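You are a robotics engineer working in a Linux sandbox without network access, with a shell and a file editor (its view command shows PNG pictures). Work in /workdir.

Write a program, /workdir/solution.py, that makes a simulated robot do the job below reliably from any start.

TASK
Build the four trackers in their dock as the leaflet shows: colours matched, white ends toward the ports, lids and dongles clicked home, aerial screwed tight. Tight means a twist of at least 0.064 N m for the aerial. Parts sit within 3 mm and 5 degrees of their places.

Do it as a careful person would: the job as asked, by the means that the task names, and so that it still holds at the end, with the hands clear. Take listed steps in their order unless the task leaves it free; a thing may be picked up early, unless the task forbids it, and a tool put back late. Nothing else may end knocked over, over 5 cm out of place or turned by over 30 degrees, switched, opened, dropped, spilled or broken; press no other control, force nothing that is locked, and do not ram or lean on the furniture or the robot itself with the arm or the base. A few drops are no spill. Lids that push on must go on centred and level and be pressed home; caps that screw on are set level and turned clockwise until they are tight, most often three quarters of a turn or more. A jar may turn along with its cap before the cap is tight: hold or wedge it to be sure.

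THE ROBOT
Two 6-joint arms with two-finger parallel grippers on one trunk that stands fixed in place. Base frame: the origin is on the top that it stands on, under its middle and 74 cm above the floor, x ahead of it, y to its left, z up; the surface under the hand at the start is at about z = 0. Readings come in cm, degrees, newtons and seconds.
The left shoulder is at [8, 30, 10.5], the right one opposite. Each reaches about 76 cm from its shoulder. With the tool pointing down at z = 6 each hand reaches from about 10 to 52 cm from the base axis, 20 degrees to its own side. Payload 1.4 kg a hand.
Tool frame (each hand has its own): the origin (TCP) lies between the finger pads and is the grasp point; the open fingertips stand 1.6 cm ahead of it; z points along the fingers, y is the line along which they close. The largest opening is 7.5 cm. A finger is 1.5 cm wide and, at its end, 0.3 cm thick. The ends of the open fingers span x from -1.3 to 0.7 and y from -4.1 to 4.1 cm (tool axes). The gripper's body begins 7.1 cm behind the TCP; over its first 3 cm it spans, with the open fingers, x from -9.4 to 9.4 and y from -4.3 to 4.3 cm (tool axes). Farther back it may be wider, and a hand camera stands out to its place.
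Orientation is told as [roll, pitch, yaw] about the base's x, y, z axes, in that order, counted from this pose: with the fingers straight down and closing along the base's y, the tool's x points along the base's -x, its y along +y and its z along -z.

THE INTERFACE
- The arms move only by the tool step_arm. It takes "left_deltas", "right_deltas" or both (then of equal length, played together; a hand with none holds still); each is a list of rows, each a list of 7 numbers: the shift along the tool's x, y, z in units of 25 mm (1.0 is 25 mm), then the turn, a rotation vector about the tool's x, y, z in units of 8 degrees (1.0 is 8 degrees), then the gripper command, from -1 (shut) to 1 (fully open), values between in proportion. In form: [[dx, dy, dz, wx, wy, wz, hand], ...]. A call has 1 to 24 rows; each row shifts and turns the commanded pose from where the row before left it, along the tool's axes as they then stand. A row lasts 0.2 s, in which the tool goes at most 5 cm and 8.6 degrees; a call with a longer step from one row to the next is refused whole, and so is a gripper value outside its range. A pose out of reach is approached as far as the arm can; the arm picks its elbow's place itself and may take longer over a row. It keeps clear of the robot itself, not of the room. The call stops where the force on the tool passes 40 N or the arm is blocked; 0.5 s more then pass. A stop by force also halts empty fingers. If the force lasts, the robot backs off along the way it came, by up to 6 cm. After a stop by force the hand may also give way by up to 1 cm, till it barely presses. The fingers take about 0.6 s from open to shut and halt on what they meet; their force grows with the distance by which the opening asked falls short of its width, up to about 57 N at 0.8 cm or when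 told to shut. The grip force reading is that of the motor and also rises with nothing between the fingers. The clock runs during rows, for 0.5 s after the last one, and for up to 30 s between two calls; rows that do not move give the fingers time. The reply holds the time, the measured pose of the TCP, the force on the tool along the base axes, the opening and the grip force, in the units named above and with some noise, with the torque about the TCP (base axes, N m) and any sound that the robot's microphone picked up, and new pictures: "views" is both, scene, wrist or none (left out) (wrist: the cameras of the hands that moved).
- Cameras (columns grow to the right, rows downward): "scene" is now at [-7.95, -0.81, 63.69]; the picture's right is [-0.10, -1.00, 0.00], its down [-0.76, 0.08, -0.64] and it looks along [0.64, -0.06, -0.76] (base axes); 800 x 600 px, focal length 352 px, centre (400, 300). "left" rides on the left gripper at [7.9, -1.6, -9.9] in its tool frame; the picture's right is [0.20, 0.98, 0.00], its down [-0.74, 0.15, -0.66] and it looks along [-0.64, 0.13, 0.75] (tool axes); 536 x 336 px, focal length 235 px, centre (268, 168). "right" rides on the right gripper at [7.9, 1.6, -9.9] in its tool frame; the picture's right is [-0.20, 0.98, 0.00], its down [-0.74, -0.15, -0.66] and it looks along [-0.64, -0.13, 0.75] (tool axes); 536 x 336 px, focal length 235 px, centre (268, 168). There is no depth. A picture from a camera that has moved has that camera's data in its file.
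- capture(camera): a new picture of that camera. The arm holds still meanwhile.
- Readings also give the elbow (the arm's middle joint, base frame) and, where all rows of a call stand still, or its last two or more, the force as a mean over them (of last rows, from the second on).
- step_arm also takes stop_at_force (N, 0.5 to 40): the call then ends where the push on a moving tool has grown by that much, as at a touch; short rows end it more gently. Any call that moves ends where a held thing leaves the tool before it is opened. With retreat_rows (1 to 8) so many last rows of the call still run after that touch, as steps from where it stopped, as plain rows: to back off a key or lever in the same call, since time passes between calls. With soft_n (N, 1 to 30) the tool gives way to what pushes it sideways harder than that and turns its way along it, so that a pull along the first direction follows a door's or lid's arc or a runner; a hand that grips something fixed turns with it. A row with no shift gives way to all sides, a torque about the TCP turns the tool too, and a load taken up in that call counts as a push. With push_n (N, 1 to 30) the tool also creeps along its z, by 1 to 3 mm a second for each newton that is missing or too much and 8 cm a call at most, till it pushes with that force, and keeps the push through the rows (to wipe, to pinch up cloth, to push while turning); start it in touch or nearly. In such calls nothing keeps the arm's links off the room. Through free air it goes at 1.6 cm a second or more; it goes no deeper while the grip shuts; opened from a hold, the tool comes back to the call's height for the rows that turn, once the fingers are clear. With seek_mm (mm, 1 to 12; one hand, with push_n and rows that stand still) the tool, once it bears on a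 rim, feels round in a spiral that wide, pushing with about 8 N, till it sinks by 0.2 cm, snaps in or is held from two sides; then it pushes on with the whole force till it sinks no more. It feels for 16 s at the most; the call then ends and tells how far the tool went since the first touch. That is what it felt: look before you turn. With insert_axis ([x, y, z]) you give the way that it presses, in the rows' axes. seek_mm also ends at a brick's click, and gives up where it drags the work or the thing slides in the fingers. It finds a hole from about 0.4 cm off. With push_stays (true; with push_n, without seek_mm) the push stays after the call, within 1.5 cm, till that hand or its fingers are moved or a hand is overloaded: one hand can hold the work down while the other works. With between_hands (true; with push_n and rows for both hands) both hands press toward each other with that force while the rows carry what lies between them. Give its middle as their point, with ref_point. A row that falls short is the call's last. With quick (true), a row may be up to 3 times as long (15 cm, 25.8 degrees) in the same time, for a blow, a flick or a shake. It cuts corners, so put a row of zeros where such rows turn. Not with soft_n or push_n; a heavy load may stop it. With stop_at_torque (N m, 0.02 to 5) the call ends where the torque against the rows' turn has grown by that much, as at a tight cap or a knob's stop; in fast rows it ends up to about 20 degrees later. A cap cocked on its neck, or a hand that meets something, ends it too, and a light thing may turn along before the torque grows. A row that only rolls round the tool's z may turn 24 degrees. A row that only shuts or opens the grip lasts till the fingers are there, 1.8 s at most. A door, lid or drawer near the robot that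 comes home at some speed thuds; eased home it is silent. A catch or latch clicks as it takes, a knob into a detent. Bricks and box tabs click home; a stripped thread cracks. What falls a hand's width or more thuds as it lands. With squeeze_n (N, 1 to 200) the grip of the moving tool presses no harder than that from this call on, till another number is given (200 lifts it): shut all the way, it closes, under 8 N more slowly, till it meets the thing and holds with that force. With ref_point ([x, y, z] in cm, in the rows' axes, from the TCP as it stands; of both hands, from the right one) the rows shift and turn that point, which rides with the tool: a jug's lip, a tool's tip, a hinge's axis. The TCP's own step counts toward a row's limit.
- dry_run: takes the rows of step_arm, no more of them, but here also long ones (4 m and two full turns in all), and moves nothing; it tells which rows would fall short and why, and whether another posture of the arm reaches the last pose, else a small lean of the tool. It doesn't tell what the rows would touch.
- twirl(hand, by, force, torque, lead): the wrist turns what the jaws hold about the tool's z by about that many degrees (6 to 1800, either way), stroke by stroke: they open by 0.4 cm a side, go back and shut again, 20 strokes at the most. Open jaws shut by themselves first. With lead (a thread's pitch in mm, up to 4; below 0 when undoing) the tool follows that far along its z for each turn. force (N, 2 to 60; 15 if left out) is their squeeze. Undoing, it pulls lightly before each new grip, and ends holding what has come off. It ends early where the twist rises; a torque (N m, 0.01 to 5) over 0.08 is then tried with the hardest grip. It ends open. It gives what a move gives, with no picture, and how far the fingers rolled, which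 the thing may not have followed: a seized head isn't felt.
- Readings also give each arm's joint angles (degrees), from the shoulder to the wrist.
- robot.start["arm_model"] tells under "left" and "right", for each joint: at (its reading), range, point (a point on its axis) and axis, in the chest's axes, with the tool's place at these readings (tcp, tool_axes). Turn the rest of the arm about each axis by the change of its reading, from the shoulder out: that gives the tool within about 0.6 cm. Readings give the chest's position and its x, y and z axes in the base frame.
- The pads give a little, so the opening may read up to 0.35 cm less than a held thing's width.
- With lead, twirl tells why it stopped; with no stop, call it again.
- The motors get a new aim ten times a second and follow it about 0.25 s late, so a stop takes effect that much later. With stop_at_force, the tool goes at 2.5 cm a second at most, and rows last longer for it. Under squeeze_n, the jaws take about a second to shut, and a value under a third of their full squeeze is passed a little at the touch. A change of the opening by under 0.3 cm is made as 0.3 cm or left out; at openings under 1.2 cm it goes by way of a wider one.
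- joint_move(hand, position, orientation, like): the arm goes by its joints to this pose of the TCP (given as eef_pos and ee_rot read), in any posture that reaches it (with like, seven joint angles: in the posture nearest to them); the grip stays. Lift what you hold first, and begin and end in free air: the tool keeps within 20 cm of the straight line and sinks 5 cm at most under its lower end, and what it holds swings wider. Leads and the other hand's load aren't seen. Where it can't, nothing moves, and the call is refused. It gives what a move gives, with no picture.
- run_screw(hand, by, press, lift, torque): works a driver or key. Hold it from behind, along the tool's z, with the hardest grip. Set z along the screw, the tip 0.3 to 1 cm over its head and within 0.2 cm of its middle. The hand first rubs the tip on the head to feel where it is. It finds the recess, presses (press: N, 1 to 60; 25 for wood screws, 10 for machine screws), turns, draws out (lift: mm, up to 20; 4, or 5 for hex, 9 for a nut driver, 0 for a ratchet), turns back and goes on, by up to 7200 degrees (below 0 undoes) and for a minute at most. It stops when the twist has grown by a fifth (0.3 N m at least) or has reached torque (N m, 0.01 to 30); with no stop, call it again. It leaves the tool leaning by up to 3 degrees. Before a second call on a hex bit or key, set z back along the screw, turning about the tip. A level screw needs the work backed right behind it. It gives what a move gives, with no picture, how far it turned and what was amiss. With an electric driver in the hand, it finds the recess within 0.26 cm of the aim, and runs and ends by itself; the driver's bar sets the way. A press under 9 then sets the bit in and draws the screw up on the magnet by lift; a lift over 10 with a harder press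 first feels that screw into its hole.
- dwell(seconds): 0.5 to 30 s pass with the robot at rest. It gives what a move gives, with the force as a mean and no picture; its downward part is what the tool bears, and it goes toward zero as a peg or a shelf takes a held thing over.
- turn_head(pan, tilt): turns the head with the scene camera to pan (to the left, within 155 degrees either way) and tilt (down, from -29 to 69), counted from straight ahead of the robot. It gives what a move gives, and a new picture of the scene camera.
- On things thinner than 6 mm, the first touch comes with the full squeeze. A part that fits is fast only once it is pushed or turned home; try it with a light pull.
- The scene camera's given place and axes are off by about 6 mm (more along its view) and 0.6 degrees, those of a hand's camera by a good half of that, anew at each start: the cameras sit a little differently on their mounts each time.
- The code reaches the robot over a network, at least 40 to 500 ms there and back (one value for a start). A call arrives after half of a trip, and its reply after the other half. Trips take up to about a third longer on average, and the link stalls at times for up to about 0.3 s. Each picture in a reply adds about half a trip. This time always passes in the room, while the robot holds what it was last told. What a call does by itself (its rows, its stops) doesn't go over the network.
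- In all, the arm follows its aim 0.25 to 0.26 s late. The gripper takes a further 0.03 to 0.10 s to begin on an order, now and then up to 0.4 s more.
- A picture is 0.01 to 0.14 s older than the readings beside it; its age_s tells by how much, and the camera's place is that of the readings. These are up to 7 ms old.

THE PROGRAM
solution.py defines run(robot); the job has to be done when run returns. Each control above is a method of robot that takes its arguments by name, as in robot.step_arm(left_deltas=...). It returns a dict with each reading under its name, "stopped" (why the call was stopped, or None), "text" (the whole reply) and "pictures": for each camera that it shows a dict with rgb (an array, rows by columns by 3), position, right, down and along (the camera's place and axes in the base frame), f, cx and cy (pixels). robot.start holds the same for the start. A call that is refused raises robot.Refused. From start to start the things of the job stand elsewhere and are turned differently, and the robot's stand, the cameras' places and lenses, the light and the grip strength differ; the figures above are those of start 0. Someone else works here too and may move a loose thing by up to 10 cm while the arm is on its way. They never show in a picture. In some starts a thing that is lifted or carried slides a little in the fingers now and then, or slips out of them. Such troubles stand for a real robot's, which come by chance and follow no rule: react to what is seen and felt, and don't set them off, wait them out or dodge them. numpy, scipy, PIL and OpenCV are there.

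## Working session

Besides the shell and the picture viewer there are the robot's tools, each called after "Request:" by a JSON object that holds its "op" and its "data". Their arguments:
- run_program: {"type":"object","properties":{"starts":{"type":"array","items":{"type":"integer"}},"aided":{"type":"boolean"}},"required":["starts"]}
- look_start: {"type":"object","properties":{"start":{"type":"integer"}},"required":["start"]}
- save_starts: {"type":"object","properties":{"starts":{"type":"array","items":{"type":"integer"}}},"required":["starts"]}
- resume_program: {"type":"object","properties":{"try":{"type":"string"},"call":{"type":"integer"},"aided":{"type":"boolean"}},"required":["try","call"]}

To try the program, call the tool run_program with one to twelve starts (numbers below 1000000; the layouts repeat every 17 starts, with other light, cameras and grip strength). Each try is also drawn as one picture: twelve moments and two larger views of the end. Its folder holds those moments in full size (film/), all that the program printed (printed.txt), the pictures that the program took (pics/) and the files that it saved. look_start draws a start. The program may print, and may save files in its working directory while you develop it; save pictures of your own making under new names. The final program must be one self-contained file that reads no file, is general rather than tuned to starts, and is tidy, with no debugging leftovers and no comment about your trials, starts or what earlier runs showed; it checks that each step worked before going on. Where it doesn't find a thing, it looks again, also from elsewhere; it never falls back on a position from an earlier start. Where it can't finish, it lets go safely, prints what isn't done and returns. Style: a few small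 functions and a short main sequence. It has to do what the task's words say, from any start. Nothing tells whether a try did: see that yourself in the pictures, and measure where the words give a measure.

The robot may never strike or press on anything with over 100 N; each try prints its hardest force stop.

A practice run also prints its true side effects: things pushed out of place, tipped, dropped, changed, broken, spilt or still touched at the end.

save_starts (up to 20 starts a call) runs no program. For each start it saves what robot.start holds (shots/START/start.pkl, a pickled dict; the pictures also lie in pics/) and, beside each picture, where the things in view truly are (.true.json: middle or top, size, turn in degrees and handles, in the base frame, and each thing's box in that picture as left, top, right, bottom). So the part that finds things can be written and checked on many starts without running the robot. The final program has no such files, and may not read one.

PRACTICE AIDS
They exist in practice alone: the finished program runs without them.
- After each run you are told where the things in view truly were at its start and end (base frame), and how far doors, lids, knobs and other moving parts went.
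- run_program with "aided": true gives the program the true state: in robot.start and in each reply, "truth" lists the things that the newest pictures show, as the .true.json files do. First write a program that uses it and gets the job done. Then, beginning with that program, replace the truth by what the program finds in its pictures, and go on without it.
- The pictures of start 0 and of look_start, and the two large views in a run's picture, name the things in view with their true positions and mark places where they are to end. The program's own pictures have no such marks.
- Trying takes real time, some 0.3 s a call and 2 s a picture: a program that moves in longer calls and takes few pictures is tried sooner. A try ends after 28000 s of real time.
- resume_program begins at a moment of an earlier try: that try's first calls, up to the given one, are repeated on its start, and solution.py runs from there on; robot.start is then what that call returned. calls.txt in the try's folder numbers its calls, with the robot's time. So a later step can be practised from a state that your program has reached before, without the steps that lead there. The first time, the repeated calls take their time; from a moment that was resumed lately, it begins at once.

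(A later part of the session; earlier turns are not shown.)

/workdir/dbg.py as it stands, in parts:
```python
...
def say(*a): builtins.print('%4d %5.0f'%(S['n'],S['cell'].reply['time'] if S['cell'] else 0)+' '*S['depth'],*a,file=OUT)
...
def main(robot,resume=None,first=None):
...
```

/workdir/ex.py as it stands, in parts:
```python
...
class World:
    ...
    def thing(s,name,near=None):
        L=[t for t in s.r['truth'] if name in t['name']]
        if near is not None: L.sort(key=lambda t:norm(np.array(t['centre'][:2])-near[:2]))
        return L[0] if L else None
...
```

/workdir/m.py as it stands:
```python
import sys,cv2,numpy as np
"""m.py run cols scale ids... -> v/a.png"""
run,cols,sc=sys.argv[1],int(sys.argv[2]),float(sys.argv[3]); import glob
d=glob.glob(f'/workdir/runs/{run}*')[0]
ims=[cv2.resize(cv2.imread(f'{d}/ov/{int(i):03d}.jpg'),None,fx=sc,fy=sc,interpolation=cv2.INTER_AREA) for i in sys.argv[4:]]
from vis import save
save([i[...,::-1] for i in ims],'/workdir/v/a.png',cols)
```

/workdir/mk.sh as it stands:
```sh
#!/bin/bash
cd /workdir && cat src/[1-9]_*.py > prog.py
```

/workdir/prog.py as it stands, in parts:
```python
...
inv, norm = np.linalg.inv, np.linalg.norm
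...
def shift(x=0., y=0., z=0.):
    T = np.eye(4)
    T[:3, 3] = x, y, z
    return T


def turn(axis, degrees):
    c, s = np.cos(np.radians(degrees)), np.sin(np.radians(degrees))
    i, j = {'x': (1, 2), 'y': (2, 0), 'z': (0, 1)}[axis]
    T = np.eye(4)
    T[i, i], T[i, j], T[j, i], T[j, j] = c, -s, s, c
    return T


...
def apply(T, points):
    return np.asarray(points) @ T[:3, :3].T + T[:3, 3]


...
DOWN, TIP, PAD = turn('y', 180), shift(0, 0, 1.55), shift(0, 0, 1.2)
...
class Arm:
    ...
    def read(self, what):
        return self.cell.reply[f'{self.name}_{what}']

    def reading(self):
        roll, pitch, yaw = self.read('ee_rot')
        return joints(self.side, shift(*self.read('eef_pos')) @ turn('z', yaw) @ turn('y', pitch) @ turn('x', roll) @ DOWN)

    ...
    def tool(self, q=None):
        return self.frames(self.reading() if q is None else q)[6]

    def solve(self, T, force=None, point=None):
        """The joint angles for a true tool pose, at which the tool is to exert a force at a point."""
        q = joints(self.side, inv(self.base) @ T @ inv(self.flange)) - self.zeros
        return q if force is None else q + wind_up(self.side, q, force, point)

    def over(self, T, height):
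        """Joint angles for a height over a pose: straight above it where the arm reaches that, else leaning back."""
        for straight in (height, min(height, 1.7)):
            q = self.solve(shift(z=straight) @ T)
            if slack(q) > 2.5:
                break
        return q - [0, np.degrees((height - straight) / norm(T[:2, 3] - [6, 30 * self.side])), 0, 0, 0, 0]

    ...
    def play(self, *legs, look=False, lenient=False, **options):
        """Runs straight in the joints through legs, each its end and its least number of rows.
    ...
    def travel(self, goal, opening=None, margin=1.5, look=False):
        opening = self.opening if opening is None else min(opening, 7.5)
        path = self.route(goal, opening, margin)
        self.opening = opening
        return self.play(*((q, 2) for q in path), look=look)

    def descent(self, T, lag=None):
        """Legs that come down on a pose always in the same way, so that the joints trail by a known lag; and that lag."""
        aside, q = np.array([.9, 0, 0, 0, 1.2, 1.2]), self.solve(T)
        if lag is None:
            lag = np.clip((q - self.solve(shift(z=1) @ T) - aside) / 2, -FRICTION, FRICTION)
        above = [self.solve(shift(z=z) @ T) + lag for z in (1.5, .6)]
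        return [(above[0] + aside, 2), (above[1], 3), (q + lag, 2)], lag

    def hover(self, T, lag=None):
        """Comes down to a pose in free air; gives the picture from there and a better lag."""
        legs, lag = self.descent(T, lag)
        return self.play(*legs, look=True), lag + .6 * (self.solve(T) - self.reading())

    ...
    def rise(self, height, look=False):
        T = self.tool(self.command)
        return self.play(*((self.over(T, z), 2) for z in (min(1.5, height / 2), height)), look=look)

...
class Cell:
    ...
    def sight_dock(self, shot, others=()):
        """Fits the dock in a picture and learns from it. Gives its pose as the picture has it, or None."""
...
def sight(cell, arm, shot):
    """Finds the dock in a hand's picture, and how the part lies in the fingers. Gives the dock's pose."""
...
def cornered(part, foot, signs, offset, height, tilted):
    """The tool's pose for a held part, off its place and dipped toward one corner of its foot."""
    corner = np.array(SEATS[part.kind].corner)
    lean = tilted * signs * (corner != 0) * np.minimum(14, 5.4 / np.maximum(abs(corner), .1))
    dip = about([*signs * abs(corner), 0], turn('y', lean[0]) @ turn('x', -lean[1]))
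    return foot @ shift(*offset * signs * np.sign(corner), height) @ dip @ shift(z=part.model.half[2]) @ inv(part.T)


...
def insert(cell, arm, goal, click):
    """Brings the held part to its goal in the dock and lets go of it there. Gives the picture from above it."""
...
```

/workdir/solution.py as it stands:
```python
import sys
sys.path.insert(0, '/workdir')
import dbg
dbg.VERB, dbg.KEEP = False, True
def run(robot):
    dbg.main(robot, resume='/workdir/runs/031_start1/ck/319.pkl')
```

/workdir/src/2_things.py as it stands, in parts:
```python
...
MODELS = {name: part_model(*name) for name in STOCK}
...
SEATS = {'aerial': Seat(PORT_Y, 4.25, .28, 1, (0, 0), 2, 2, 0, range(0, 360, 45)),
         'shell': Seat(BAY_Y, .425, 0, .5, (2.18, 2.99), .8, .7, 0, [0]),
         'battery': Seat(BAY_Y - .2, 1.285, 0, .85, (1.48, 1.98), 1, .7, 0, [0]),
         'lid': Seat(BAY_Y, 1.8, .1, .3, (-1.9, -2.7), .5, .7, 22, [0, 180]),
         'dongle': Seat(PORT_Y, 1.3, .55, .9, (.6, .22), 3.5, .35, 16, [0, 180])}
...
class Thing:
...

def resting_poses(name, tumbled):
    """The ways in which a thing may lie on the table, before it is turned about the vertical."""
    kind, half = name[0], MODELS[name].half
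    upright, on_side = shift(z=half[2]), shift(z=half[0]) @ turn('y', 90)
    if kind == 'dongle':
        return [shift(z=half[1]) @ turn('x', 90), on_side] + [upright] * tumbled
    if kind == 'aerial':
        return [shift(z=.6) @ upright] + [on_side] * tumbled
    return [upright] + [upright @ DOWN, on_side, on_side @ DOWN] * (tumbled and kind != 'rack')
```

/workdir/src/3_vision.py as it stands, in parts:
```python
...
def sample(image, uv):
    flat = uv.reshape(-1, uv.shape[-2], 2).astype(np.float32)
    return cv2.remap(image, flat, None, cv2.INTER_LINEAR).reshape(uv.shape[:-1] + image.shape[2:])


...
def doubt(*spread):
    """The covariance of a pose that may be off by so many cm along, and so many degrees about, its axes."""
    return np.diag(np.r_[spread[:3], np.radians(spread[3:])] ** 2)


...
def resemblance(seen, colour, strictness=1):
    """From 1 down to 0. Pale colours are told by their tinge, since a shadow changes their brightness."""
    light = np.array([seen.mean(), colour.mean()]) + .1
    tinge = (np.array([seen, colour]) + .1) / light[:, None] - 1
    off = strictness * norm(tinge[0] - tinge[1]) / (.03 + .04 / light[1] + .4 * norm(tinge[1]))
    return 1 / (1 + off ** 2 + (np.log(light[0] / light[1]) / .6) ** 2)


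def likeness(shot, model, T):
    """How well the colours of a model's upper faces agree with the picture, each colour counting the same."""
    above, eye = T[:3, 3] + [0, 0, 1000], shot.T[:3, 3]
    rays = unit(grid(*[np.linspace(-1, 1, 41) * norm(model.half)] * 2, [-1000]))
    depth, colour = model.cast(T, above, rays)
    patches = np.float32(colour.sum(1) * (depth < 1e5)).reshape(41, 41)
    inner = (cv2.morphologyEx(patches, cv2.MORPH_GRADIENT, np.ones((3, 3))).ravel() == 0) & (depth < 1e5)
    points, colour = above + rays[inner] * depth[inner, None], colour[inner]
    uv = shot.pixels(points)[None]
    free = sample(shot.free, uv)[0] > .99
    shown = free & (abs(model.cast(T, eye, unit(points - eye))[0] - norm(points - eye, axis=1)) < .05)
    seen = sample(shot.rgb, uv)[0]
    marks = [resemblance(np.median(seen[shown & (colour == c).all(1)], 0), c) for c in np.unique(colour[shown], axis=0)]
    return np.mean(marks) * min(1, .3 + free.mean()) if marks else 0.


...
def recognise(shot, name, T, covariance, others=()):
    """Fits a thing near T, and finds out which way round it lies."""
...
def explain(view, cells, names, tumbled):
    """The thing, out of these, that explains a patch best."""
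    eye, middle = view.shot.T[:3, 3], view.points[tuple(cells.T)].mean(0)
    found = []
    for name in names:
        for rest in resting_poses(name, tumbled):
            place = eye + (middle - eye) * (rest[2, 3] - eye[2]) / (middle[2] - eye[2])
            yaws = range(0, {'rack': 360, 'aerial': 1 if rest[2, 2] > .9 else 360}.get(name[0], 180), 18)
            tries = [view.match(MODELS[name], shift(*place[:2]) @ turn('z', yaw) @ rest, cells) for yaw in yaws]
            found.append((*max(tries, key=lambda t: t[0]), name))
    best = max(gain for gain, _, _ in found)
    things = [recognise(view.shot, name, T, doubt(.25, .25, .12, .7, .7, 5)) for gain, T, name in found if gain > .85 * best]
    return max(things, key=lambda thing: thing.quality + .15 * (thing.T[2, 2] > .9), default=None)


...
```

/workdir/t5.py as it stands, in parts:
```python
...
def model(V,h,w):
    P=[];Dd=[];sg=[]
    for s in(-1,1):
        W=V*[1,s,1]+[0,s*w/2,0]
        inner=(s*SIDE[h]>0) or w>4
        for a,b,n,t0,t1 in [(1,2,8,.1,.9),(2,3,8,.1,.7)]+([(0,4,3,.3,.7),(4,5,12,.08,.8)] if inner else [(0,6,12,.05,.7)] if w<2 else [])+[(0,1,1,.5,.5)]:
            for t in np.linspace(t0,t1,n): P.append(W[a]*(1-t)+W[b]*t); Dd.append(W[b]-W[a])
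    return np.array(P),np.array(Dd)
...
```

```bash
cd /workdir && cut -c1-210 runs/033_start1/o.txt | sed 's/  */ /g'
```

```text
 319 880 === install ('dongle', 'blue') 10.5 real 345s
 319 880 plan 0.5s right ('dongle', 'blue') [ 35.7 -28.4 0.4] q0.74 yaw 270 tilt -78 0 cost 5.3 [10.5 4.4]
 320 885 plan 0.5s right ('dongle', 'blue') [ 36.5 -28.9 0.3] q0.66 yaw 90 tilt 66 0 cost 4.3 [10.5 4.4]
 322 891 straddle q0.44 mm [1.1, 0.2, -0.3] deg [0.0, -0.4, 0.0] im1
 322 891 !! straddle it is not under the hand
 322 891 !! take it is not under the hand
 322 891 !! install it is not under the hand
 322 891 PRINT Trying again: it is not under the hand.
 322 891 recover
 331 911 survey 5 dock mm [0.0, -0.6, 0.0] deg [0.0, 0.0, 0.1] rac:0.86 gdon:0.86 rdon:0.74 bdon:0.72 ydon:0.69
 331 911 === install ('dongle', 'blue') 10.5 real 369s
 331 911 plan 0.6s right ('dongle', 'blue') [ 36.7 -28.7 0.4] q0.72 yaw 90 tilt 66 -8 cost 4.8 [10.5 4.4]
 333 925 straddle q0.66 mm [-0.0, 0.2, 0.8] deg [0.1, 0.1, 0.0] im2
 337 930 straddle moved mm [-0.0, 0.2, 0.8] deg [0.1, 0.1, 0.0] true-est [0.7, -1.4, 1.0] yaw -125/-125 tilt 90 landed mm [1.6, -1.4, 0.4] deg [0.6, 0.9, -0.6]
 339 932 took w 1.70 of 1.78 41.9
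 352 954 touch True 6
 353 955 gauge 0.90 mm [-0.2, -16.8, 16.2] deg [-70.4, -0.3, 0.1] true-est in dock [-1.2, -0.7, -0.0] tilt 4/4 im3 held [0.44 0.02 2.89] tilt -4
 355 962 sight 0.95 mm [-0.0, -0.0, 0.0] deg [-1.2, 0.1, 0.0] true-est in dock [-1.2, -0.3, 0.1] tilt 0/1 im4 
 356 965 sight 0.95 mm [0.0, 0.1, 0.0] deg [0.4, -0.0, 0.0] true-est in dock [-0.6, -0.3, -0.6] tilt 1/0 im5 
 357 967 sight 1.00 mm [0.0, -0.1, 0.2] deg [0.1, 0.0, 0.0] true-est in dock [-0.5, -0.1, 0.0] tilt 0/0 im6 
 358 974 feel_in True mm [-0.1, -1.5, 6.1] deg [-0.1, 0.6, 0.2]
 360 977 > step_arm None ['heard: snap'] {'right': [0.3, 0.7, 14.0]}
 361 978 click True 2 mm [0.2, -2.3, 1.1] deg [-0.1, 0.7, 0.1]
 364 982 inspect q0.94 mm [0.1, -0.8, -0.6] deg [0.4, 0.1, 0.0] im7
 364 982 INSPECT ('dongle', 'blue') ok TRUE off [-1.2, 0.7, -0.0] yaw 0 tilt 1
 364 982 === install ('dongle', 'green') 3.5 real 408s
 364 982 plan 0.5s right ('dongle', 'green') [ 47.2 -29.5 0.6] q0.68 yaw 90 tilt 66 0 cost 4.9 [3.5 4.4]
 366 990 straddle q0.78 mm [0.1, -0.1, 0.6] deg [0.0, -0.1, 0.0] im8
 367 992 straddle moved mm [0.1, -0.1, 0.6] deg [0.0, -0.1, 0.0] true-est [2.3, 0.3, -0.8] yaw -100/-101 tilt 90 landed mm [1.4, -1.5, -0.6] deg [-0.0, -0.1, -0.1]
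 369 995 took w 1.70 of 1.78 44.2
 381 1015 touch True 5
 382 1016 gauge 0.88 mm [-0.1, -18.2, 12.9] deg [-65.8, -0.1, 0.2] true-est in dock [-0.5, -1.1, -0.1] tilt 1/1 im9 held [0.2 0.01 3.24] tilt 0
 384 1022 sight 0.72 mm [-0.0, -0.1, -0.1] deg [-0.1, 0.0, -0.0] true-est in dock [-1.0, -1.0, 0.3] tilt 0/1 im10 
 385 1025 sight 0.94 mm [0.0, -0.0, -0.0] deg [-0.0, -0.0, 0.0] true-est in dock [-1.0, -0.6, 0.2] tilt 0/0 im11 
 386 1028 sight 0.83 mm [-0.0, 0.1, 0.0] deg [-0.2, 0.0, -0.0] true-est in dock [-0.9, -0.1, 0.3] tilt 0/0 im12 
 387 1034 feel_in False mm [0.9, -0.5, 9.7] deg [0.2, -0.6, 0.2]
 389 1036 sight 0.81 mm [-0.0, -0.1, -0.0] deg [-0.1, 0.0, -0.0] true-est in dock [-0.5, -0.3, 0.6] tilt 1/1 im13 
 390 1039 sight 1.00 mm [0.0, 0.1, -0.0] deg [0.2, -0.0, 0.0] true-est in dock [-0.8, -0.4, 0.5] tilt 0/0 im14 
 391 1042 sight 0.88 mm [0.0, -0.0, -0.0] deg [0.0, -0.0, -0.0] true-est in dock [-1.1, -0.4, 0.3] tilt 0/0 im15 
 392 1048 feel_in False mm [1.2, -0.7, 9.1] deg [-0.1, -0.4, 0.2]
 394 1050 sight 0.89 mm [-0.0, -0.0, 0.1] deg [-0.4, 0.0, -0.0] true-est in dock [-0.4, -0.5, -0.0] tilt 1/1 im16 
 395 1053 sight 0.88 mm [0.0, 0.0, -0.1] deg [0.3, -0.1, 0.0] true-est in dock [-0.5, 0.3, -0.2] tilt 0/0 im17 
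 396 1056 sight 0.82 mm [-0.0, 0.1, -0.0] deg [0.1, 0.0, 0.0] true-est in dock [-0.5, 0.2, -0.2] tilt 0/0 im18 
 397 1062 feel_in False mm [0.3, -0.3, 9.3] deg [0.1, -0.3, 0.1]
 399 1065 sight 0.94 mm [-0.0, -0.0, 0.0] deg [-1.0, 0.1, 0.0] true-est in dock [-0.4, -0.3, -0.2] tilt 1/1 im19 
 400 1068 sight 0.91 mm [-0.0, 0.1, -0.0] deg [-0.0, 0.0, -0.0] true-est in dock [-0.4, -0.6, -0.3] tilt 0/0 im20 
 401 1070 sight 0.95 mm [-0.0, 0.2, -0.0] deg [0.3, 0.1, -0.0] true-est in dock [-1.2, -0.1, -0.1] tilt 1/0 im21 
 402 1076 feel_in True mm [-1.1, -0.0, 5.4] deg [0.4, 0.5, 0.3]
 403 1078 > step_arm None ['heard: snap'] {'right': [-0.3, 1.3, 14.2]}
 404 1080 click True 1 mm [-0.6, -1.4, 0.2] deg [-0.0, 0.8, 0.3]
 407 1084 inspect q0.85 mm [0.1, -0.7, -0.4] deg [-0.2, -0.2, 0.1] im22
 407 1084 INSPECT ('dongle', 'green') ok TRUE off [-0.2, 0.7, -0.0] yaw 0 tilt 0
 407 1084 === install ('dongle', 'yellow') -3.5 real 485s
 407 1084 plan 0.5s right ('dongle', 'yellow') [ 49.1 -34.6 0.9] q0.70 yaw 0 tilt 66 0 cost 4.7 [-3.5 4.4]
 409 1092 straddle q0.52 mm [-0.3, 0.0, 2.9] deg [-0.9, 0.0, -0.0] im23
 415 1099 straddle moved mm [-0.3, 0.0, 2.9] deg [-0.9, 0.0, -0.0] true-est [9.5, 2.4, -2.3] yaw -79/-155 tilt 90 landed mm [-0.7, 0.4, -0.3] deg [-0.4, -0.2, -0.3]
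 416 1100 !! take the fingers did not close on it
 416 1100 !! install the fingers did not close on it
 416 1100 PRINT Trying again: the fingers did not close on it.
 416 1100 recover
 425 1120 survey 3 dock mm [-0.0, -0.3, 0.0] deg [0.0, 0.0, 0.1] rac:0.85 ydon:0.67 rdon:0.67
 425 1120 === install ('dongle', 'yellow') -3.5 real 508s
 425 1120 plan 0.5s right ('dongle', 'yellow') [ 49.8 -34.8 0.6] q0.67 yaw 90 tilt 66 0 cost 5.3 [-3.5 4.4]
 427 1134 straddle q0.66 mm [-0.0, 0.2, 0.6] deg [0.1, 0.1, 0.0] im24
 428 1136 straddle moved mm [-0.0, 0.2, 0.6] deg [0.1, 0.1, 0.0] true-est [-0.0, 0.5, -0.1] yaw -76/-76 tilt 90 landed mm [0.2, -1.9, -1.4] deg [-0.1, 0.2, -0.0]
 430 1139 took w 1.70 of 1.78 41.8
 446 1163 touch True 6
 447 1164 gauge 0.77 mm [0.0, -14.4, 13.6] deg [-62.2, 0.0, 0.0] true-est in dock [-0.8, -0.9, -0.1] tilt 4/4 im25 held [ 0.17 -0. 2.78] tilt 4
 449 1168 sight 1.00 mm [-0.0, -0.1, 0.2] deg [-1.0, 0.0, -0.0] true-est in dock [-1.0, -0.7, -0.7] tilt 0/1 im26 
 450 1170 sight 0.88 mm [-0.0, 0.2, -1.1] deg [2.6, 0.1, -0.1] true-est in dock [-0.8, -1.1, 0.7] tilt 1/3 im27 
 451 1173 sight 0.80 mm [0.1, -0.1, -0.3] deg [1.5, -0.1, 0.0] true-est in dock [-0.4, -0.8, 1.3] tilt 2/2 im28 
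 452 1180 feel_in False mm [-2.3, 0.9, 8.5] deg [0.9, 0.5, 0.1]
 454 1182 sight 1.00 mm [0.1, 0.1, 0.5] deg [-2.3, -0.1, -0.0] true-est in dock [-0.9, -0.4, 0.8] tilt 3/2 im29 
 455 1185 sight 1.00 mm [0.0, -0.0, -0.0] deg [0.1, -0.0, 0.0] true-est in dock [-0.0, 0.1, 0.4] tilt 2/0 im30 
 456 1188 sight 0.94 mm [0.0, 0.1, -0.7] deg [1.1, -0.1, 0.0] true-est in dock [-0.6, -0.6, 1.6] tilt 1/1 im31 
 457 1194 feel_in True mm [-0.3, 0.9, 4.5] deg [1.0, 0.4, -0.1]
 458 1195 > step_arm None ['heard: snap'] {'right': [0.1, -0.1, 8.4]}
 459 1197 click True 1 mm [-1.1, -0.7, -0.8] deg [0.8, 0.3, -0.0]
 462 1200 inspect q0.89 mm [0.4, -0.4, -0.3] deg [-0.2, 0.1, -0.2] im32
 462 1200 INSPECT ('dongle', 'yellow') ok TRUE off [-1.3, 0.4, -0.0] yaw 0 tilt 1
 462 1200 === install ('dongle', 'red') -10.5 real 565s
 462 1200 plan 0.4s right ('dongle', 'red') [ 45.5 -22.8 0.8] q0.85 yaw 270 tilt -90 0 cost 7.1 [-10.5 4.4]
 464 1208 straddle q0.67 mm [0.3, 0.1, -0.4] deg [-0.1, 0.1, 0.0] im33
 469 1214 straddle moved mm [0.3, 0.1, -0.4] deg [-0.1, 0.1, 0.0] true-est [1.5, -1.2, -1.5] yaw 63/63 tilt 90 landed mm [-0.5, -0.2, 0.6] deg [-0.1, -0.2, -0.3]
 471 1217 took w 1.70 of 1.78 44.0
 483 1236 touch True 6
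 484 1237 gauge 1.00 mm [0.1, -16.2, 24.6] deg [-92.8, 0.1, -0.1] true-est in dock [-2.1, 0.5, -0.4] tilt 2/3 im34 held [-0.73 0.01 3.01] tilt 3
 486 1243 sight 0.69 mm [0.0, 0.2, -0.1] deg [0.1, -0.0, -0.0] true-est in dock [-0.5, -0.9, -0.4] tilt 1/1 im35 
 487 1246 sight 0.94 mm [0.1, -0.0, -0.1] deg [0.0, -0.1, -0.0] true-est in dock [-1.0, -1.6, -0.3] tilt 1/0 im36 
 488 1248 sight 0.95 mm [-0.1, -0.2, -0.1] deg [2.2, 0.1, -0.0] true-est in dock [-1.1, -0.7, -0.4] tilt 1/2 im37 
 489 1254 feel_in True mm [1.1, 1.4, 5.6] deg [-0.8, -0.5, 0.2]
 490 1256 > step_arm None ['heard: snap'] {'right': [1.4, 1.3, 11.3]}
 491 1257 click True 1 mm [2.1, 2.0, 0.8] deg [-0.8, -0.4, 0.3]
 494 1261 inspect q0.99 mm [1.0, 0.8, -0.8] deg [-0.4, 0.1, -0.1] im38
 494 1261 INSPECT ('dongle', 'red') ok TRUE off [-0.3, 0.4, -0.0] yaw 0 tilt 1
 495 1265 END real 607s
```

```bash
cd /workdir && python3 m.py 033_start1 2 .6 1 23 12 28; ls runs/033_start1/pics | head -20
```

```text
365_right.json
365_right.png
366_right.json
366_right.png
367_right.json
367_right.png
368_right.json
368_right.png
371_right.json
371_right.png
373_scene.json
373_scene.png
374_scene.json
374_scene.png
375_scene.json
375_scene.png
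376_scene.json
376_scene.png
377_scene.json
377_scene.png
```

View /workdir/v/a.png

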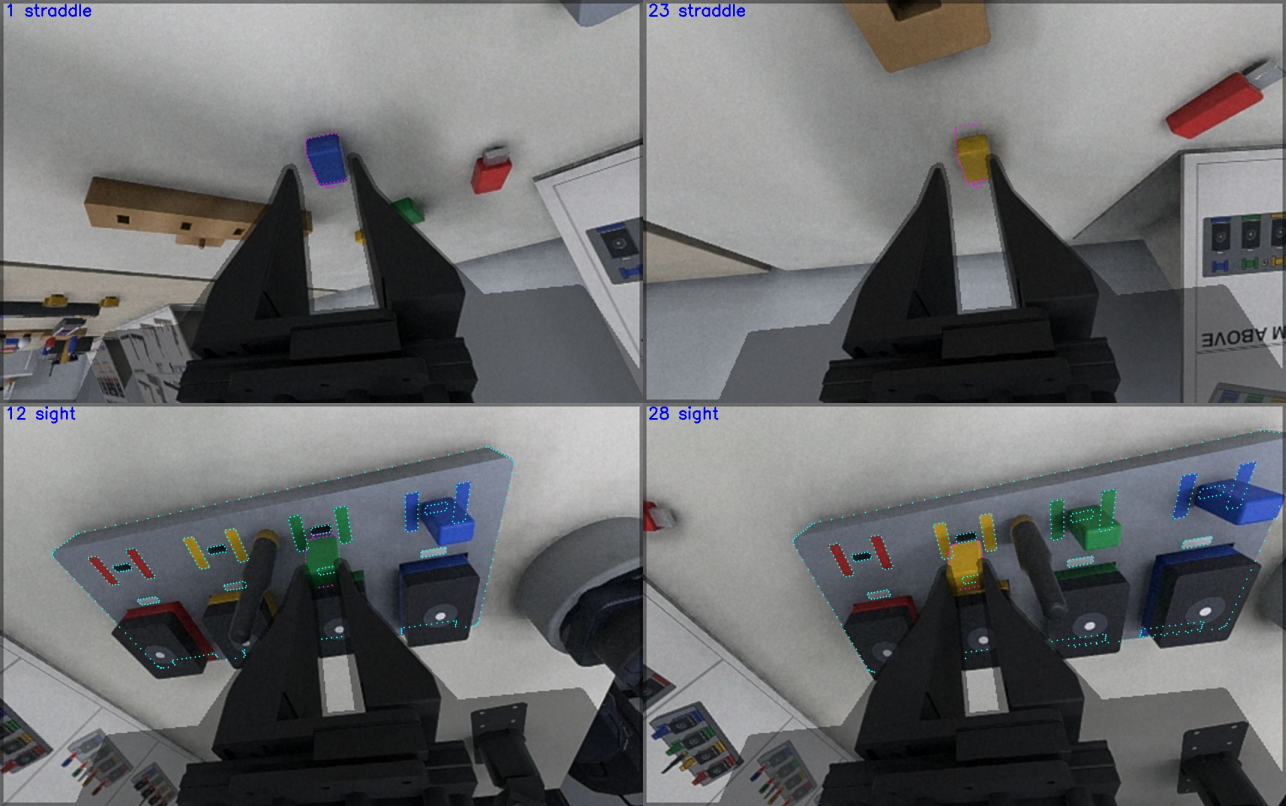

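```bash
cd /workdir && python3 - <<'E'
def sub(p,a,b,n=1):
    s=open(p).read(); assert s.count(a)>=1,(p,a); open(p,'w').write(s.replace(a,b))
sub('src/3_vision.py','''upper faces agree with the picture, each colour counting the same."""''','''upper faces agree with the picture; small marks count for more than their area."""''')
sub('src/3_vision.py','''    seen = sample(shot.rgb, uv)[0]
    marks = [resemblance(np.median(seen[shown & (colour == c).all(1)], 0), c) for c in np.unique(colour[shown], axis=0)]
    return np.mean(marks) * min(1, .3 + free.mean()) if marks else 0.
''','''    seen, patches = sample(shot.rgb, uv)[0], [shown & (colour == c).all(1) for c in np.unique(colour[shown], axis=0)]
    marks = [resemblance(np.median(seen[patch], 0), colour[patch][0]) for patch in patches]
    return np.average(marks, weights=np.sqrt(np.sum(patches, 1))) * min(1, .3 + free.mean()) if marks else 0.
''')
sub('src/3_vision.py','''        for rest in resting_poses(name, tumbled):
''','''        for unusual, rest in enumerate(resting_poses(name)[:None if tumbled else 1]):
''')
sub('src/3_vision.py','''            found.append((*max(tries, key=lambda t: t[0]), name))
    best = max(gain for gain, _, _ in found)
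    things = [recognise(view.shot, name, T, doubt(.25, .25, .12, .7, .7, 5)) for gain, T, name in found if gain > .85 * best]
    return max(things, key=lambda thing: thing.quality + .15 * (thing.T[2, 2] > .9), default=None)
''','''            found.append((*max(tries, key=lambda t: t[0]), name, unusual))
    best = max(gain for gain, *_ in found)
    things = [(recognise(view.shot, name, T, doubt(.25, .25, .12, .7, .7, 5)), unusual)
              for gain, T, name, unusual in found if gain > .85 * best]
    return max(things, key=lambda pair: pair[0].quality - .15 * bool(pair[1]), default=[None])[0]
''')
s=open('src/2_things.py').read(); a=s.index('def resting_poses')
s=s[:a]+'''def resting_poses(name):
    """The ways in which a thing may lie on the table, before it is turned about the vertical; the usual one first."""
    half = MODELS[name].half
    upright, on_side = shift(z=half[2]), shift(z=half[0]) @ turn('y', 90)
    return {'dongle': [shift(z=half[1]) @ turn('x', 90), on_side, upright], 'aerial': [shift(z=.6) @ upright, on_side],
            'rack': [upright]}.get(name[0], [upright, upright @ DOWN, on_side, on_side @ DOWN])


'''
open('src/2_things.py','w').write(s)
E
./mk.sh; cat > e1.py <<'E'
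import sys
sys.path.insert(0, '/workdir')
import dbg, prog
from dbg import *
def trial(cell,arm,goal,signs,stages,off=.2):
    part,seat=arm.held,SEATS[arm.held.kind]; lag=None; dock=cell.dock
    for _ in range(2):
        shot,lag=arm.hover(shift(z=seat.rim+.7)@dock@goal@inv(arm.held.T),lag); dock=cell.sight_dock(shot,[Thing(part.name,arm.tool()@part.T)])
    place=dock@goal; foot,depth=place@shift(z=seat.rest-part.model.half[2]),seat.rim-seat.rest; signs=np.array(signs)
    def where():
        T=inv(foot@shift(z=depth))@arm.tool()@part.T; c=apply(T,[*signs*np.abs(seat.corner),-part.model.half[2]])
        return np.round((c-[*signs*np.abs(seat.corner),0])*[*signs,1]*10,1).tolist()
    arm.play(*arm.descent(cornered(part,foot,signs,-off,depth+.1,1),lag)[0]); o=[where()]
    d=foot[:3,:2]@(signs*np.sign(seat.corner))
    for *w,side,down,rows in stages(depth):
        arm.play((arm.solve(cornered(part,foot,signs,*w),side*d-[0,0,down],foot[:3,3])+lag,rows),lenient=True); o.append(where())
    say(signs,'IN ' if o[-1][2]<-2 else 'OUT',*o)
    arm.play((arm.reading(),2)); arm.rise(seat.rim+1.5)
def exp(cell,arm,goal,click):
    prog.sight(cell, arm, arm.travel(arm.over(cell.dock @ goal @ inv(arm.held.T), 3.4), look=True))
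    V={'old':lambda d:[(-.2,d-.2,1,0,2,3),(0,d-.2,1,1.5,2,5),(0,0,0,.75,4,5),(0,0,0,0,4,2)],
       'soft':lambda d:[(-.2,d-.2,1,0,2,3),(0,d-.2,1,.7,2,5),(0,0,0,.5,3,5),(0,0,0,0,4,2)],
       'heavy':lambda d:[(-.2,d-.2,1,0,4,3),(0,d-.2,1,1.5,4,5),(0,0,0,1,4,5),(0,0,0,0,4,2)]}
    for n,v in V.items():
        say(n)
        for signs in((1,1),(1,-1))*2: trial(cell,arm,goal,signs,v)
    raise SystemExit
prog.insert=exp
def run(robot):
    dbg.main(robot, resume='/workdir/runs/033_start1/ck/364.pkl')
E
cp e1.py solution.py
```

```text
(no output)
```

Request:
{"op": "resume_program", "data": {"try": "033_start1", "call": 364, "aided": true}}

```text
start 1: the program ran to its end; ended at 1211 s after 128 calls; force stops 0; side effects: dock dongle green is still touched; picture: runs/034_start1/film.png
truly, at the start (base frame, cm): charging dock middle [22.2, -8.9, 1.8], turned 170.0 degrees; red tracker shell middle [54.4, 41.6, 1.0], turned -157.0 degrees; battery middle [34.2, 36.0, 0.8], turned -62.0 degrees; yellow tracker shell middle [19.8, 27.1, 1.0], turned -114.0 degrees; battery middle [20.9, 18.6, 0.8], turned -157.0 degrees; green tracker shell middle [12.2, 6.7, 1.0], turned 64.0 degrees; battery middle [26.2, 11.5, 0.8], turned 133.0 degrees; blue tracker shell middle [35.7, 5.6, 1.0], turned -55.0 degrees; battery middle [33.9, 27.1, 0.8], turned -3.0 degrees; tracker lid middle [44.8, -6.9, 0.7], turned 114.0 degrees; red dongle middle [45.7, -22.6, 0.6], turned 63.0 degrees; tracker lid middle [22.7, -29.9, 0.7], turned 110.0 degrees; yellow dongle middle [49.7, -34.8, 0.6], turned -80.0 degrees; tracker lid middle [43.4, -15.4, 0.7], turned -45.0 degrees; green dongle middle [47.4, -29.6, 0.6], turned -100.0 degrees; tracker lid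 middle [60.2, -29.1, 0.7], turned 122.0 degrees
truly, at the end (base frame, cm): charging dock middle [22.2, -8.9, 1.8], turned 170.0 degrees; red tracker shell middle [33.0, -8.6, 3.0], turned 170.0 degrees; yellow tracker shell middle [26.1, -7.4, 3.0], turned 170.0 degrees; green tracker shell middle [19.2, -6.2, 3.0], turned 170.0 degrees; blue tracker shell middle [12.3, -4.9, 3.0], turned 170.0 degrees; tracker lid middle [12.3, -4.9, 4.3], turned 170.0 degrees; tracker lid middle [26.1, -7.4, 4.3], turned -10.0 degrees; tracker lid middle [19.2, -6.2, 4.3], turned 170.0 degrees; green dongle middle [17.1, -12.6, 6.8], turned -11.0 degrees; tracker lid middle [33.0, -8.6, 4.3], turned 170.0 degrees; blue dongle middle [11.2, -11.5, 3.8], turned -10.0 degrees; aerial middle [21.5, -13.3, 6.9], turned -83.0 degrees; leaflet middle [60.9, -0.5, 13.3], turned -92.0 degrees
calls 492 fitted 14 real 171s
```

```bash
cd /workdir && cut -c1-210 $(ls -d runs/* | tail -1)/o.txt | sed 's/  */ /g'
```

```text
 364 982 === install ('dongle', 'green') 3.5 real 37s
 364 982 plan 0.5s right ('dongle', 'green') [ 47.2 -29.5 0.6] q0.68 yaw 90 tilt 66 0 cost 4.9 [3.5 4.4]
 366 989 straddle q0.74 mm [0.1, -0.2, 0.8] deg [-0.0, -0.0, 0.0] im1
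 367 992 straddle moved mm [0.1, -0.2, 0.8] deg [-0.0, -0.0, 0.0] true-est [2.4, 0.3, -0.8] yaw -100/-101 tilt 90 landed mm [1.4, -1.2, -0.2] deg [-0.1, 0.2, -0.3]
 369 994 took w 1.68 of 1.78 43.6
 381 1015 touch True 5
 382 1016 gauge 0.67 mm [-0.1, -18.6, 12.4] deg [-64.3, -0.1, 0.1] true-est in dock [-0.8, -0.6, -0.1] tilt 2/2 im2 held [0.23 0.01 3.27] tilt 2
 384 1022 sight 0.77 mm [-0.0, 0.2, -0.8] deg [1.9, 0.0, 0.0] true-est in dock [-0.5, 0.0, 0.7] tilt 0/2 im3 
 384 1022 old
 391 1036 [1 1] IN [-1.1, -1.8, 0.7] [-1.0, -1.2, -1.4] [0.4, 0.6, -2.2] [-0.3, 1.5, -4.6] [-0.5, 0.9, -4.5]
 400 1052 [ 1 -1] OUT [-6.6, -1.2, 1.9] [-8.0, -1.0, -0.9] [-6.8, -0.1, -1.3] [-7.6, -0.7, -0.3] [-8.4, -1.1, -0.6]
 409 1067 [1 1] IN [-1.5, -2.4, 1.8] [-1.2, -0.5, -1.0] [0.6, 0.7, -2.3] [-0.1, 1.3, -4.5] [-0.7, 1.1, -4.3]
 418 1083 [ 1 -1] OUT [-6.1, -1.6, 2.8] [-7.3, -1.3, 0.6] [-6.0, -0.9, 0.2] [-6.9, 0.5, -0.2] [-7.4, 0.4, -0.3]
 420 1086 soft
 427 1099 [1 1] IN [-1.8, -2.2, 1.0] [-2.0, -0.8, -1.2] [-1.1, -0.3, -1.7] [0.1, 1.1, -4.0] [-0.8, 1.3, -4.1]
 436 1114 [ 1 -1] OUT [-5.5, -1.4, 2.2] [-6.8, -1.4, 0.3] [-7.2, -0.2, -1.1] [-8.0, -0.4, -0.3] [-8.4, -0.9, -0.4]
 445 1130 [1 1] OUT [-2.7, -0.9, 0.4] [-2.5, -0.7, -1.1] [-1.8, -0.0, -1.4] [-1.9, 1.6, -0.2] [-2.0, 1.4, -0.3]
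 454 1146 [ 1 -1] OUT [-6.9, -0.9, 1.7] [-7.9, -0.3, -1.1] [-7.5, -0.0, -1.1] [-8.4, -0.6, -0.2] [-8.6, -0.9, -0.2]
 456 1148 heavy
 463 1162 [1 1] IN [-2.1, -2.2, 1.6] [-1.9, -0.3, -1.6] [-0.4, 0.8, -2.4] [0.1, 1.5, -4.4] [-0.3, 1.0, -4.4]
 472 1178 [ 1 -1] OUT [-5.4, -1.9, 3.1] [-7.6, -0.6, -1.3] [-6.6, 0.0, -1.3] [-7.5, -0.3, -0.4] [-7.6, -0.7, -0.4]
 481 1193 [1 1] IN [-2.4, -1.5, 2.1] [-1.8, 0.1, -0.7] [-0.3, 1.5, -1.3] [-0.0, 1.2, -4.6] [-0.5, 0.7, -4.4]
 490 1209 [ 1 -1] OUT [-5.2, -1.7, 3.4] [-7.2, -1.2, 0.1] [-6.5, -0.5, -0.2] [-5.9, 0.5, -0.5] [-6.7, -0.4, -0.5]
 492 1211 END real 171s
```

```bash
cd /workdir && sed -i 's/((1,1),(1,-1))\*2/((-1,1),(-1,-1))*2/; s/say(signs,/say(signs,"%.1f"%effort(arm,shift(z=-.3)@cornered(part,foot,signs,-off,depth+.1,1),cell.obstacles(arm),1.7,1.7),/' e1.py && cp e1.py solution.py
```

```text
(no output)
```

Request:
{"op": "resume_program", "data": {"try": "033_start1", "call": 364, "aided": true}}

```text
start 1: the program ran to its end; ended at 1212 s after 128 calls; force stops 0; side effects: dock dongle green is still touched; picture: runs/035_start1/film.png
truly, at the start (base frame, cm): charging dock middle [22.2, -8.9, 1.8], turned 170.0 degrees; red tracker shell middle [54.4, 41.6, 1.0], turned -157.0 degrees; battery middle [34.2, 36.0, 0.8], turned -62.0 degrees; yellow tracker shell middle [19.8, 27.1, 1.0], turned -114.0 degrees; battery middle [20.9, 18.6, 0.8], turned -157.0 degrees; green tracker shell middle [12.2, 6.7, 1.0], turned 64.0 degrees; battery middle [26.2, 11.5, 0.8], turned 133.0 degrees; blue tracker shell middle [35.7, 5.6, 1.0], turned -55.0 degrees; battery middle [33.9, 27.1, 0.8], turned -3.0 degrees; tracker lid middle [44.8, -6.9, 0.7], turned 114.0 degrees; red dongle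 middle [45.7, -22.6, 0.6], turned 63.0 degrees; tracker lid middle [22.7, -29.9, 0.7], turned 110.0 degrees; yellow dongle middle [49.7, -34.8, 0.6], turned -80.0 degrees; tracker lid middle [43.4, -15.4, 0.7], turned -45.0 degrees; green dongle middle [47.4, -29.6, 0.6], turned -100.0 degrees; tracker lid middle [60.2, -29.1, 0.7], turned 122.0 degrees
truly, at the end (base frame, cm): charging dock middle [22.2, -8.9, 1.8], turned 170.0 degrees; red tracker shell middle [33.0, -8.6, 3.0], turned 170.0 degrees; yellow tracker shell middle [26.1, -7.4, 3.0], turned 170.0 degrees; green tracker shell middle [19.2, -6.2, 3.0], turned 170.0 degrees; blue tracker shell middle [12.3, -4.9, 3.0], turned 170.0 degrees; tracker lid middle [12.3, -4.9, 4.3], turned 170.0 degrees; tracker lid middle [26.1, -7.4, 4.3], turned -10.0 degrees; tracker lid middle [19.2, -6.2, 4.3], turned 170.0 degrees; green dongle middle [17.9, -12.9, 6.2], turned -10.0 degrees; tracker lid middle [33.0, -8.6, 4.3], turned 170.0 degrees; blue dongle middle [11.2, -11.5, 3.8], turned -10.0 degrees; aerial middle [21.5, -13.3, 6.9], turned -83.0 degrees; leaflet middle [60.9, -0.5, 13.3], turned -92.0 degrees
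calls 492 fitted 14 real 177s
```

```bash
cd /workdir && cut -c1-210 $(ls -d runs/* | tail -1)/o.txt | sed 's/  */ /g' | tail -n +7
```

```text
 382 1015 gauge 0.73 mm [-0.2, -18.3, 12.5] deg [-63.7, -0.1, 0.1] true-est in dock [-0.2, -1.1, -0.1] tilt 2/3 im2 held [0.3 0.02 3.26] tilt 2
 384 1021 sight 0.86 mm [-0.1, -0.0, 0.0] deg [-0.1, 0.1, 0.0] true-est in dock [-0.8, -0.5, 0.1] tilt 1/0 im3 
 384 1021 old
 391 1036 [-1 1] 2.1 OUT [-1.8, -2.4, 1.0] [-1.7, -1.2, -0.1] [0.5, 0.7, -1.1] [-0.7, 0.2, 0.3] [-1.3, -0.1, 0.3]
 400 1051 [-1 -1] 1.1 OUT [-1.2, -2.0, 0.2] [-1.1, -1.5, -0.1] [0.2, -0.6, -0.6] [-0.3, -0.4, 0.5] [-0.8, -1.1, 0.7]
 409 1067 [-1 1] 2.1 IN [-2.1, -1.2, 1.7] [-1.3, -1.4, -0.2] [0.6, 0.6, -1.2] [0.5, 0.1, -4.0] [0.2, -0.7, -4.2]
 418 1083 [-1 -1] 1.1 IN [-1.5, -0.7, -0.2] [-0.6, -0.2, -1.9] [1.4, 0.5, -2.1] [0.9, 1.4, -3.8] [0.5, 0.1, -3.9]
 420 1086 soft
 427 1099 [-1 1] 2.1 OUT [-1.9, -2.3, 0.2] [-1.6, -1.4, -0.4] [0.0, -0.3, -0.7] [-1.1, -0.2, 0.6] [-1.3, -0.4, 0.5]
 436 1114 [-1 -1] 1.1 OUT [-0.2, -2.1, 0.5] [0.1, -1.9, -0.0] [1.0, -1.9, -0.0] [0.9, -1.7, 0.5] [0.6, -2.0, 0.5]
 445 1130 [-1 1] 2.1 OUT [-1.5, -1.0, 1.1] [-1.4, -0.8, 0.5] [0.1, 0.1, -1.1] [-0.7, -0.1, 0.5] [-1.1, -0.3, 0.3]
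 454 1146 [-1 -1] 1.1 OUT [-1.9, 0.1, -0.1] [-1.6, 0.1, -1.3] [0.0, -0.1, -1.2] [-0.5, 0.3, 0.2] [-0.5, -0.2, 0.2]
 456 1148 heavy
 463 1162 [-1 1] 2.1 OUT [-2.3, -1.4, 1.7] [-1.8, 0.3, 0.0] [0.0, 1.2, -0.4] [-0.7, 0.4, 0.2] [-1.3, -0.0, 0.3]
 472 1178 [-1 -1] 1.1 OUT [-1.6, -2.2, 0.4] [-0.7, -2.2, -0.2] [0.4, -0.6, -0.6] [-0.1, -0.6, 0.7] [-0.8, -1.7, 0.4]
 481 1193 [-1 1] 2.1 IN [-1.3, -1.7, 1.5] [-1.1, 0.0, -0.3] [1.2, 0.7, -1.5] [1.2, 0.4, -3.5] [0.6, -0.3, -3.6]
 490 1209 [-1 -1] 1.1 IN [-1.9, -1.8, 0.9] [-0.9, -0.0, -1.1] [0.6, 0.7, -1.5] [1.2, 1.9, -3.2] [0.7, -0.0, -3.4]
 492 1212 END real 177s
```

```bash
cd /workdir && python3 - <<'E'
s=open('e1.py').read(); a=s.index("    V={"); b=s.index("    for n,v in V")
s=s[:a]+'''    V={'A':lambda d:[(-.2,d-.2,1,0,3,3),(0,d-.2,1,2.5,4,5),(0,d-.2,0,2.5,4,6),(0,0,0,0,4,3)],
       'B':lambda d:[(-.2,d-.2,1,0,3,3),(0,d-.2,1,3.5,5,5),(0,d-.2,0,3.5,5,6),(0,0,0,0,4,3)],
       'C':lambda d:[(-.2,d-.2,1,0,2,3),(0,d-.2,1,2,2,5),(0,d-.2,0,2,2,6),(0,0,0,0,4,3)]}
'''+s[b:]
s=s.replace("((-1,1),(-1,-1))*2","((-1,1),(-1,-1))*3")
open('e1.py','w').write(s)
E
cp e1.py solution.py
```

```text
(no output)
```

Request:
{"op": "resume_program", "data": {"try": "033_start1", "call": 364, "aided": true}}

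```text
start 1: the program ran to its end; ended at 1317 s after 185 calls; force stops 0; side effects: dock dongle green is still touched; picture: runs/036_start1/film.png
truly, at the start (base frame, cm): charging dock middle [22.2, -8.9, 1.8], turned 170.0 degrees; red tracker shell middle [54.4, 41.6, 1.0], turned -157.0 degrees; battery middle [34.2, 36.0, 0.8], turned -62.0 degrees; yellow tracker shell middle [19.8, 27.1, 1.0], turned -114.0 degrees; battery middle [20.9, 18.6, 0.8], turned -157.0 degrees; green tracker shell middle [12.2, 6.7, 1.0], turned 64.0 degrees; battery middle [26.2, 11.5, 0.8], turned 133.0 degrees; blue tracker shell middle [35.7, 5.6, 1.0], turned -55.0 degrees; battery middle [33.9, 27.1, 0.8], turned -3.0 degrees; tracker lid middle [44.8, -6.9, 0.7], turned 114.0 degrees; red dongle middle [45.7, -22.6, 0.6], turned 63.0 degrees; tracker lid middle [22.7, -29.9, 0.7], turned 110.0 degrees; yellow dongle middle [49.7, -34.8, 0.6], turned -80.0 degrees; tracker lid middle [43.4, -15.4, 0.7], turned -45.0 degrees; green dongle middle [47.4, -29.6, 0.6], turned -100.0 degrees; tracker lid middle [60.2, -29.1, 0.7], turned 122.0 degrees
truly, at the end (base frame, cm): charging dock middle [22.2, -8.9, 1.8], turned 170.0 degrees; red tracker shell middle [33.0, -8.6, 3.0], turned 170.0 degrees; yellow tracker shell middle [26.1, -7.4, 3.0], turned 170.0 degrees; green tracker shell middle [19.1, -6.2, 3.0], turned 170.0 degrees; blue tracker shell middle [12.3, -4.9, 3.0], turned 170.0 degrees; tracker lid middle [12.3, -4.9, 4.3], turned 170.0 degrees; tracker lid middle [26.1, -7.4, 4.3], turned -10.0 degrees; tracker lid middle [19.1, -6.2, 4.3], turned 170.0 degrees; green dongle middle [17.9, -12.7, 6.2], turned -10.0 degrees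; tracker lid middle [33.0, -8.6, 4.3], turned 170.0 degrees; blue dongle middle [11.2, -11.5, 3.8], turned -10.0 degrees; aerial middle [21.5, -13.3, 6.9], turned -83.0 degrees; leaflet middle [60.9, -0.5, 13.3], turned -92.0 degrees
calls 549 fitted 14 real 249s
```

```bash
cd /workdir && cut -c1-210 $(ls -d runs/* | tail -1)/o.txt | sed 's/  */ /g' | tail -n +7
```

```text
 382 1015 gauge 0.81 mm [-0.1, -18.5, 13.3] deg [-65.1, -0.0, 0.0] true-est in dock [-0.5, -1.1, -0.1] tilt 0/1 im2 held [0.35 0.01 3.28] tilt 1
 384 1021 sight 0.76 mm [-0.1, -0.1, -0.0] deg [-0.0, 0.1, 0.0] true-est in dock [-0.5, -0.3, 0.1] tilt 0/1 im3 
 384 1021 A
 391 1035 [-1 1] 1.7 IN [-2.0, -1.8, 1.3] [-1.4, -0.7, -1.1] [1.1, 0.9, -1.5] [2.0, 1.2, -3.7] [0.3, -0.2, -3.5]
 400 1052 [-1 -1] 1.2 IN [-0.6, -1.9, 0.2] [-0.3, -1.7, -0.2] [2.1, 0.9, -1.0] [2.2, 1.9, 0.7] [-0.1, 0.7, -2.2]
 409 1068 [-1 1] 1.7 OUT [-2.5, -1.3, 1.8] [-1.8, 0.2, 0.8] [0.6, 2.1, 0.0] [0.0, 1.2, 0.6] [-1.2, 0.2, 0.6]
 418 1084 [-1 -1] 1.2 IN [-1.0, -0.1, -0.7] [-0.6, 0.2, -1.7] [3.0, 2.2, -3.1] [2.4, 2.7, -3.6] [1.0, 0.4, -3.9]
 427 1100 [-1 1] 1.7 IN [-2.2, -1.2, 1.4] [-1.6, 0.3, 0.3] [2.5, 1.3, -1.8] [2.2, 1.7, -3.4] [0.8, 0.4, -3.4]
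 436 1116 [-1 -1] 1.3 OUT [-0.8, -3.0, -0.1] [-0.6, -2.8, -0.4] [1.8, -0.5, -1.0] [1.6, 0.4, 0.5] [-0.2, -2.0, -0.1]
 438 1119 B
 445 1132 [-1 1] 1.7 IN [-1.6, -1.0, 1.3] [-1.6, 0.3, 0.1] [1.5, 2.3, -0.7] [2.0, 3.2, 0.3] [0.5, 0.7, -3.6]
 452 1146 > step_arm None ["right hand out of reach, approached as far as the arm can: row 5 (row 5: the arm would meet the robot's body; short by 1.0 cm and 2.0 degrees)"] {'right': [2.5, 1.6, 9.4]}
 455 1150 [-1 -1] 1.2 IN [-1.9, -0.3, 0.1] [-1.5, -0.6, -0.7] [-0.5, -1.2, -0.2] [2.7, 2.0, -2.0] [0.5, -0.6, -3.8]
 464 1166 [-1 1] 1.7 OUT [-2.2, -1.9, 1.6] [-1.7, -0.4, -0.8] [1.2, 3.1, -2.2] [1.6, 3.3, 0.3] [-1.0, 1.8, 0.4]
 471 1179 > step_arm None ["right hand out of reach, approached as far as the arm can: row 5 (row 5: the arm would meet the robot's body; short by 0.9 cm and 2.0 degrees)"] {'right': [1.7, 3.2, 8.5]}
 474 1183 [-1 -1] 1.2 IN [-2.3, -2.4, -0.4] [-1.4, -2.0, -1.2] [-1.1, -2.2, -1.0] [3.0, 2.2, -3.5] [0.6, -0.5, -3.5]
 483 1199 [-1 1] 1.7 OUT [-1.9, -1.8, 1.8] [-1.5, -0.1, -1.0] [1.3, 2.5, -1.9] [1.1, 2.7, 0.4] [-1.0, 1.1, 0.5]
 490 1212 > step_arm None ["right hand out of reach, approached as far as the arm can: row 5 (row 5: the arm would meet the robot's body; short by 0.8 cm and 2.0 degrees)"] {'right': [2.8, 1.4, 8.2]}
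 493 1217 [-1 -1] 1.2 IN [-1.3, -2.6, 0.2] [-1.1, -2.6, -0.4] [-0.8, -2.5, -0.0] [3.3, 3.6, 0.0] [0.5, 0.6, -2.3]
 495 1219 C
 502 1233 [-1 1] 1.7 OUT [-1.9, -2.2, 1.2] [-1.5, -1.2, -0.9] [0.3, 0.5, -1.5] [1.1, 2.0, 0.3] [-0.4, 0.9, -0.1]
 511 1249 [-1 -1] 1.2 IN [-2.1, -2.1, 1.1] [-1.7, -2.5, -0.4] [1.3, -0.4, -1.1] [2.6, 2.3, -2.0] [1.3, 0.2, -3.2]
 520 1265 [-1 1] 1.7 IN [-2.0, -1.9, 2.0] [-1.6, -0.9, 0.2] [0.7, 0.8, -1.3] [1.4, 1.8, 0.6] [0.9, 0.2, -2.5]
 529 1282 [-1 -1] 1.2 IN [-1.2, -1.3, 0.4] [-0.7, -0.7, -1.8] [2.0, 0.7, -2.4] [2.7, 2.1, -2.2] [1.6, -0.4, -3.9]
 538 1298 [-1 1] 1.7 OUT [-1.9, -3.6, 0.6] [-1.8, -2.4, -0.3] [0.3, -0.4, -0.8] [0.1, -0.4, 0.6] [-0.2, -0.5, 0.4]
 547 1314 [-1 -1] 1.2 IN [-1.8, -2.1, 0.4] [-1.0, -0.2, -1.6] [2.7, 1.3, -2.4] [2.1, 2.5, -1.8] [0.8, 0.1, -2.9]
 549 1316 END real 249s
```

```bash
cd /workdir && cat > e1.py <<'E'
import sys
sys.path.insert(0, '/workdir')
import dbg, prog
from dbg import *
def trial(cell,arm,goal,off,groups):
    part,seat=arm.held,SEATS[arm.held.kind]; lag=None; dock=cell.dock
    for _ in range(2):
        shot,lag=arm.hover(shift(z=seat.rim+.7)@dock@goal@inv(arm.held.T),lag); dock=cell.sight_dock(shot,[Thing(part.name,arm.tool()@part.T)])
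    foot=dock@goal@shift(z=seat.rim-part.model.half[2])
    tool=lambda z,rx=0,ry=0,rz=0:foot@shift(*off,z)@turn('z',rz)@turn('y',ry)@turn('x',rx)@shift(z=part.model.half[2])@inv(part.T)
    where=lambda:np.round(apply(inv(foot)@arm.tool()@part.T,[0,0,-part.model.half[2]])*10,1).tolist()
    arm.play(*arm.descent(tool(.1),lag)[0],(arm.solve(tool(-.2),[0,0,-2],foot[:3,3])+lag,3)); o=[where()]
    for g in groups:
        if o[-1][2]<-2.5: break
        arm.play(*[(arm.solve(tool(-.2,rx,ry,rz),foot[:3,:3]@[fx,fy,-down],foot[:3,3])+lag*(i==len(g)-1),rows) for i,(rx,ry,rz,fx,fy,down,rows) in enumerate(g)],lenient=True); o.append(where())
    say(off,'IN ' if o[-1][2]<-2.2 else 'OUT',*o)
    arm.play((arm.reading(),2)); arm.rise(seat.rim+1.5)
def exp(cell,arm,goal,click):
    prog.sight(cell, arm, arm.travel(arm.over(cell.dock @ goal @ inv(arm.held.T), 3.4), look=True))
    A=np.radians(np.arange(0,721,45)); end=[(0,0,0,0,0,3,2)]
    V={'circle':[[(0,0,0,f*np.cos(a),f*np.sin(a),2,1) for a in A]+end for f in(1,1.6,2.2)],
       'nutate':[[(t*np.cos(a),.6*t*np.sin(a),0,0,0,3,1) for a in A]+end for t in(5,7,7)],
       'twist':[[(0,0,t*np.cos(a),0,0,3,1) for a in A]+end for t in(5,8,8)]}
    for n,v in V.items():
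        say(n)
        for off in((.17,0),(0,.17),(-.2,0),(0,-.17),(.13,.13),(-.17,-.13)): trial(cell,arm,goal,off,v)
    raise SystemExit
prog.insert=exp
def run(robot):
    dbg.main(robot, resume='/workdir/runs/033_start1/ck/364.pkl')
E
cp e1.py solution.py
```

```text
(no output)
```

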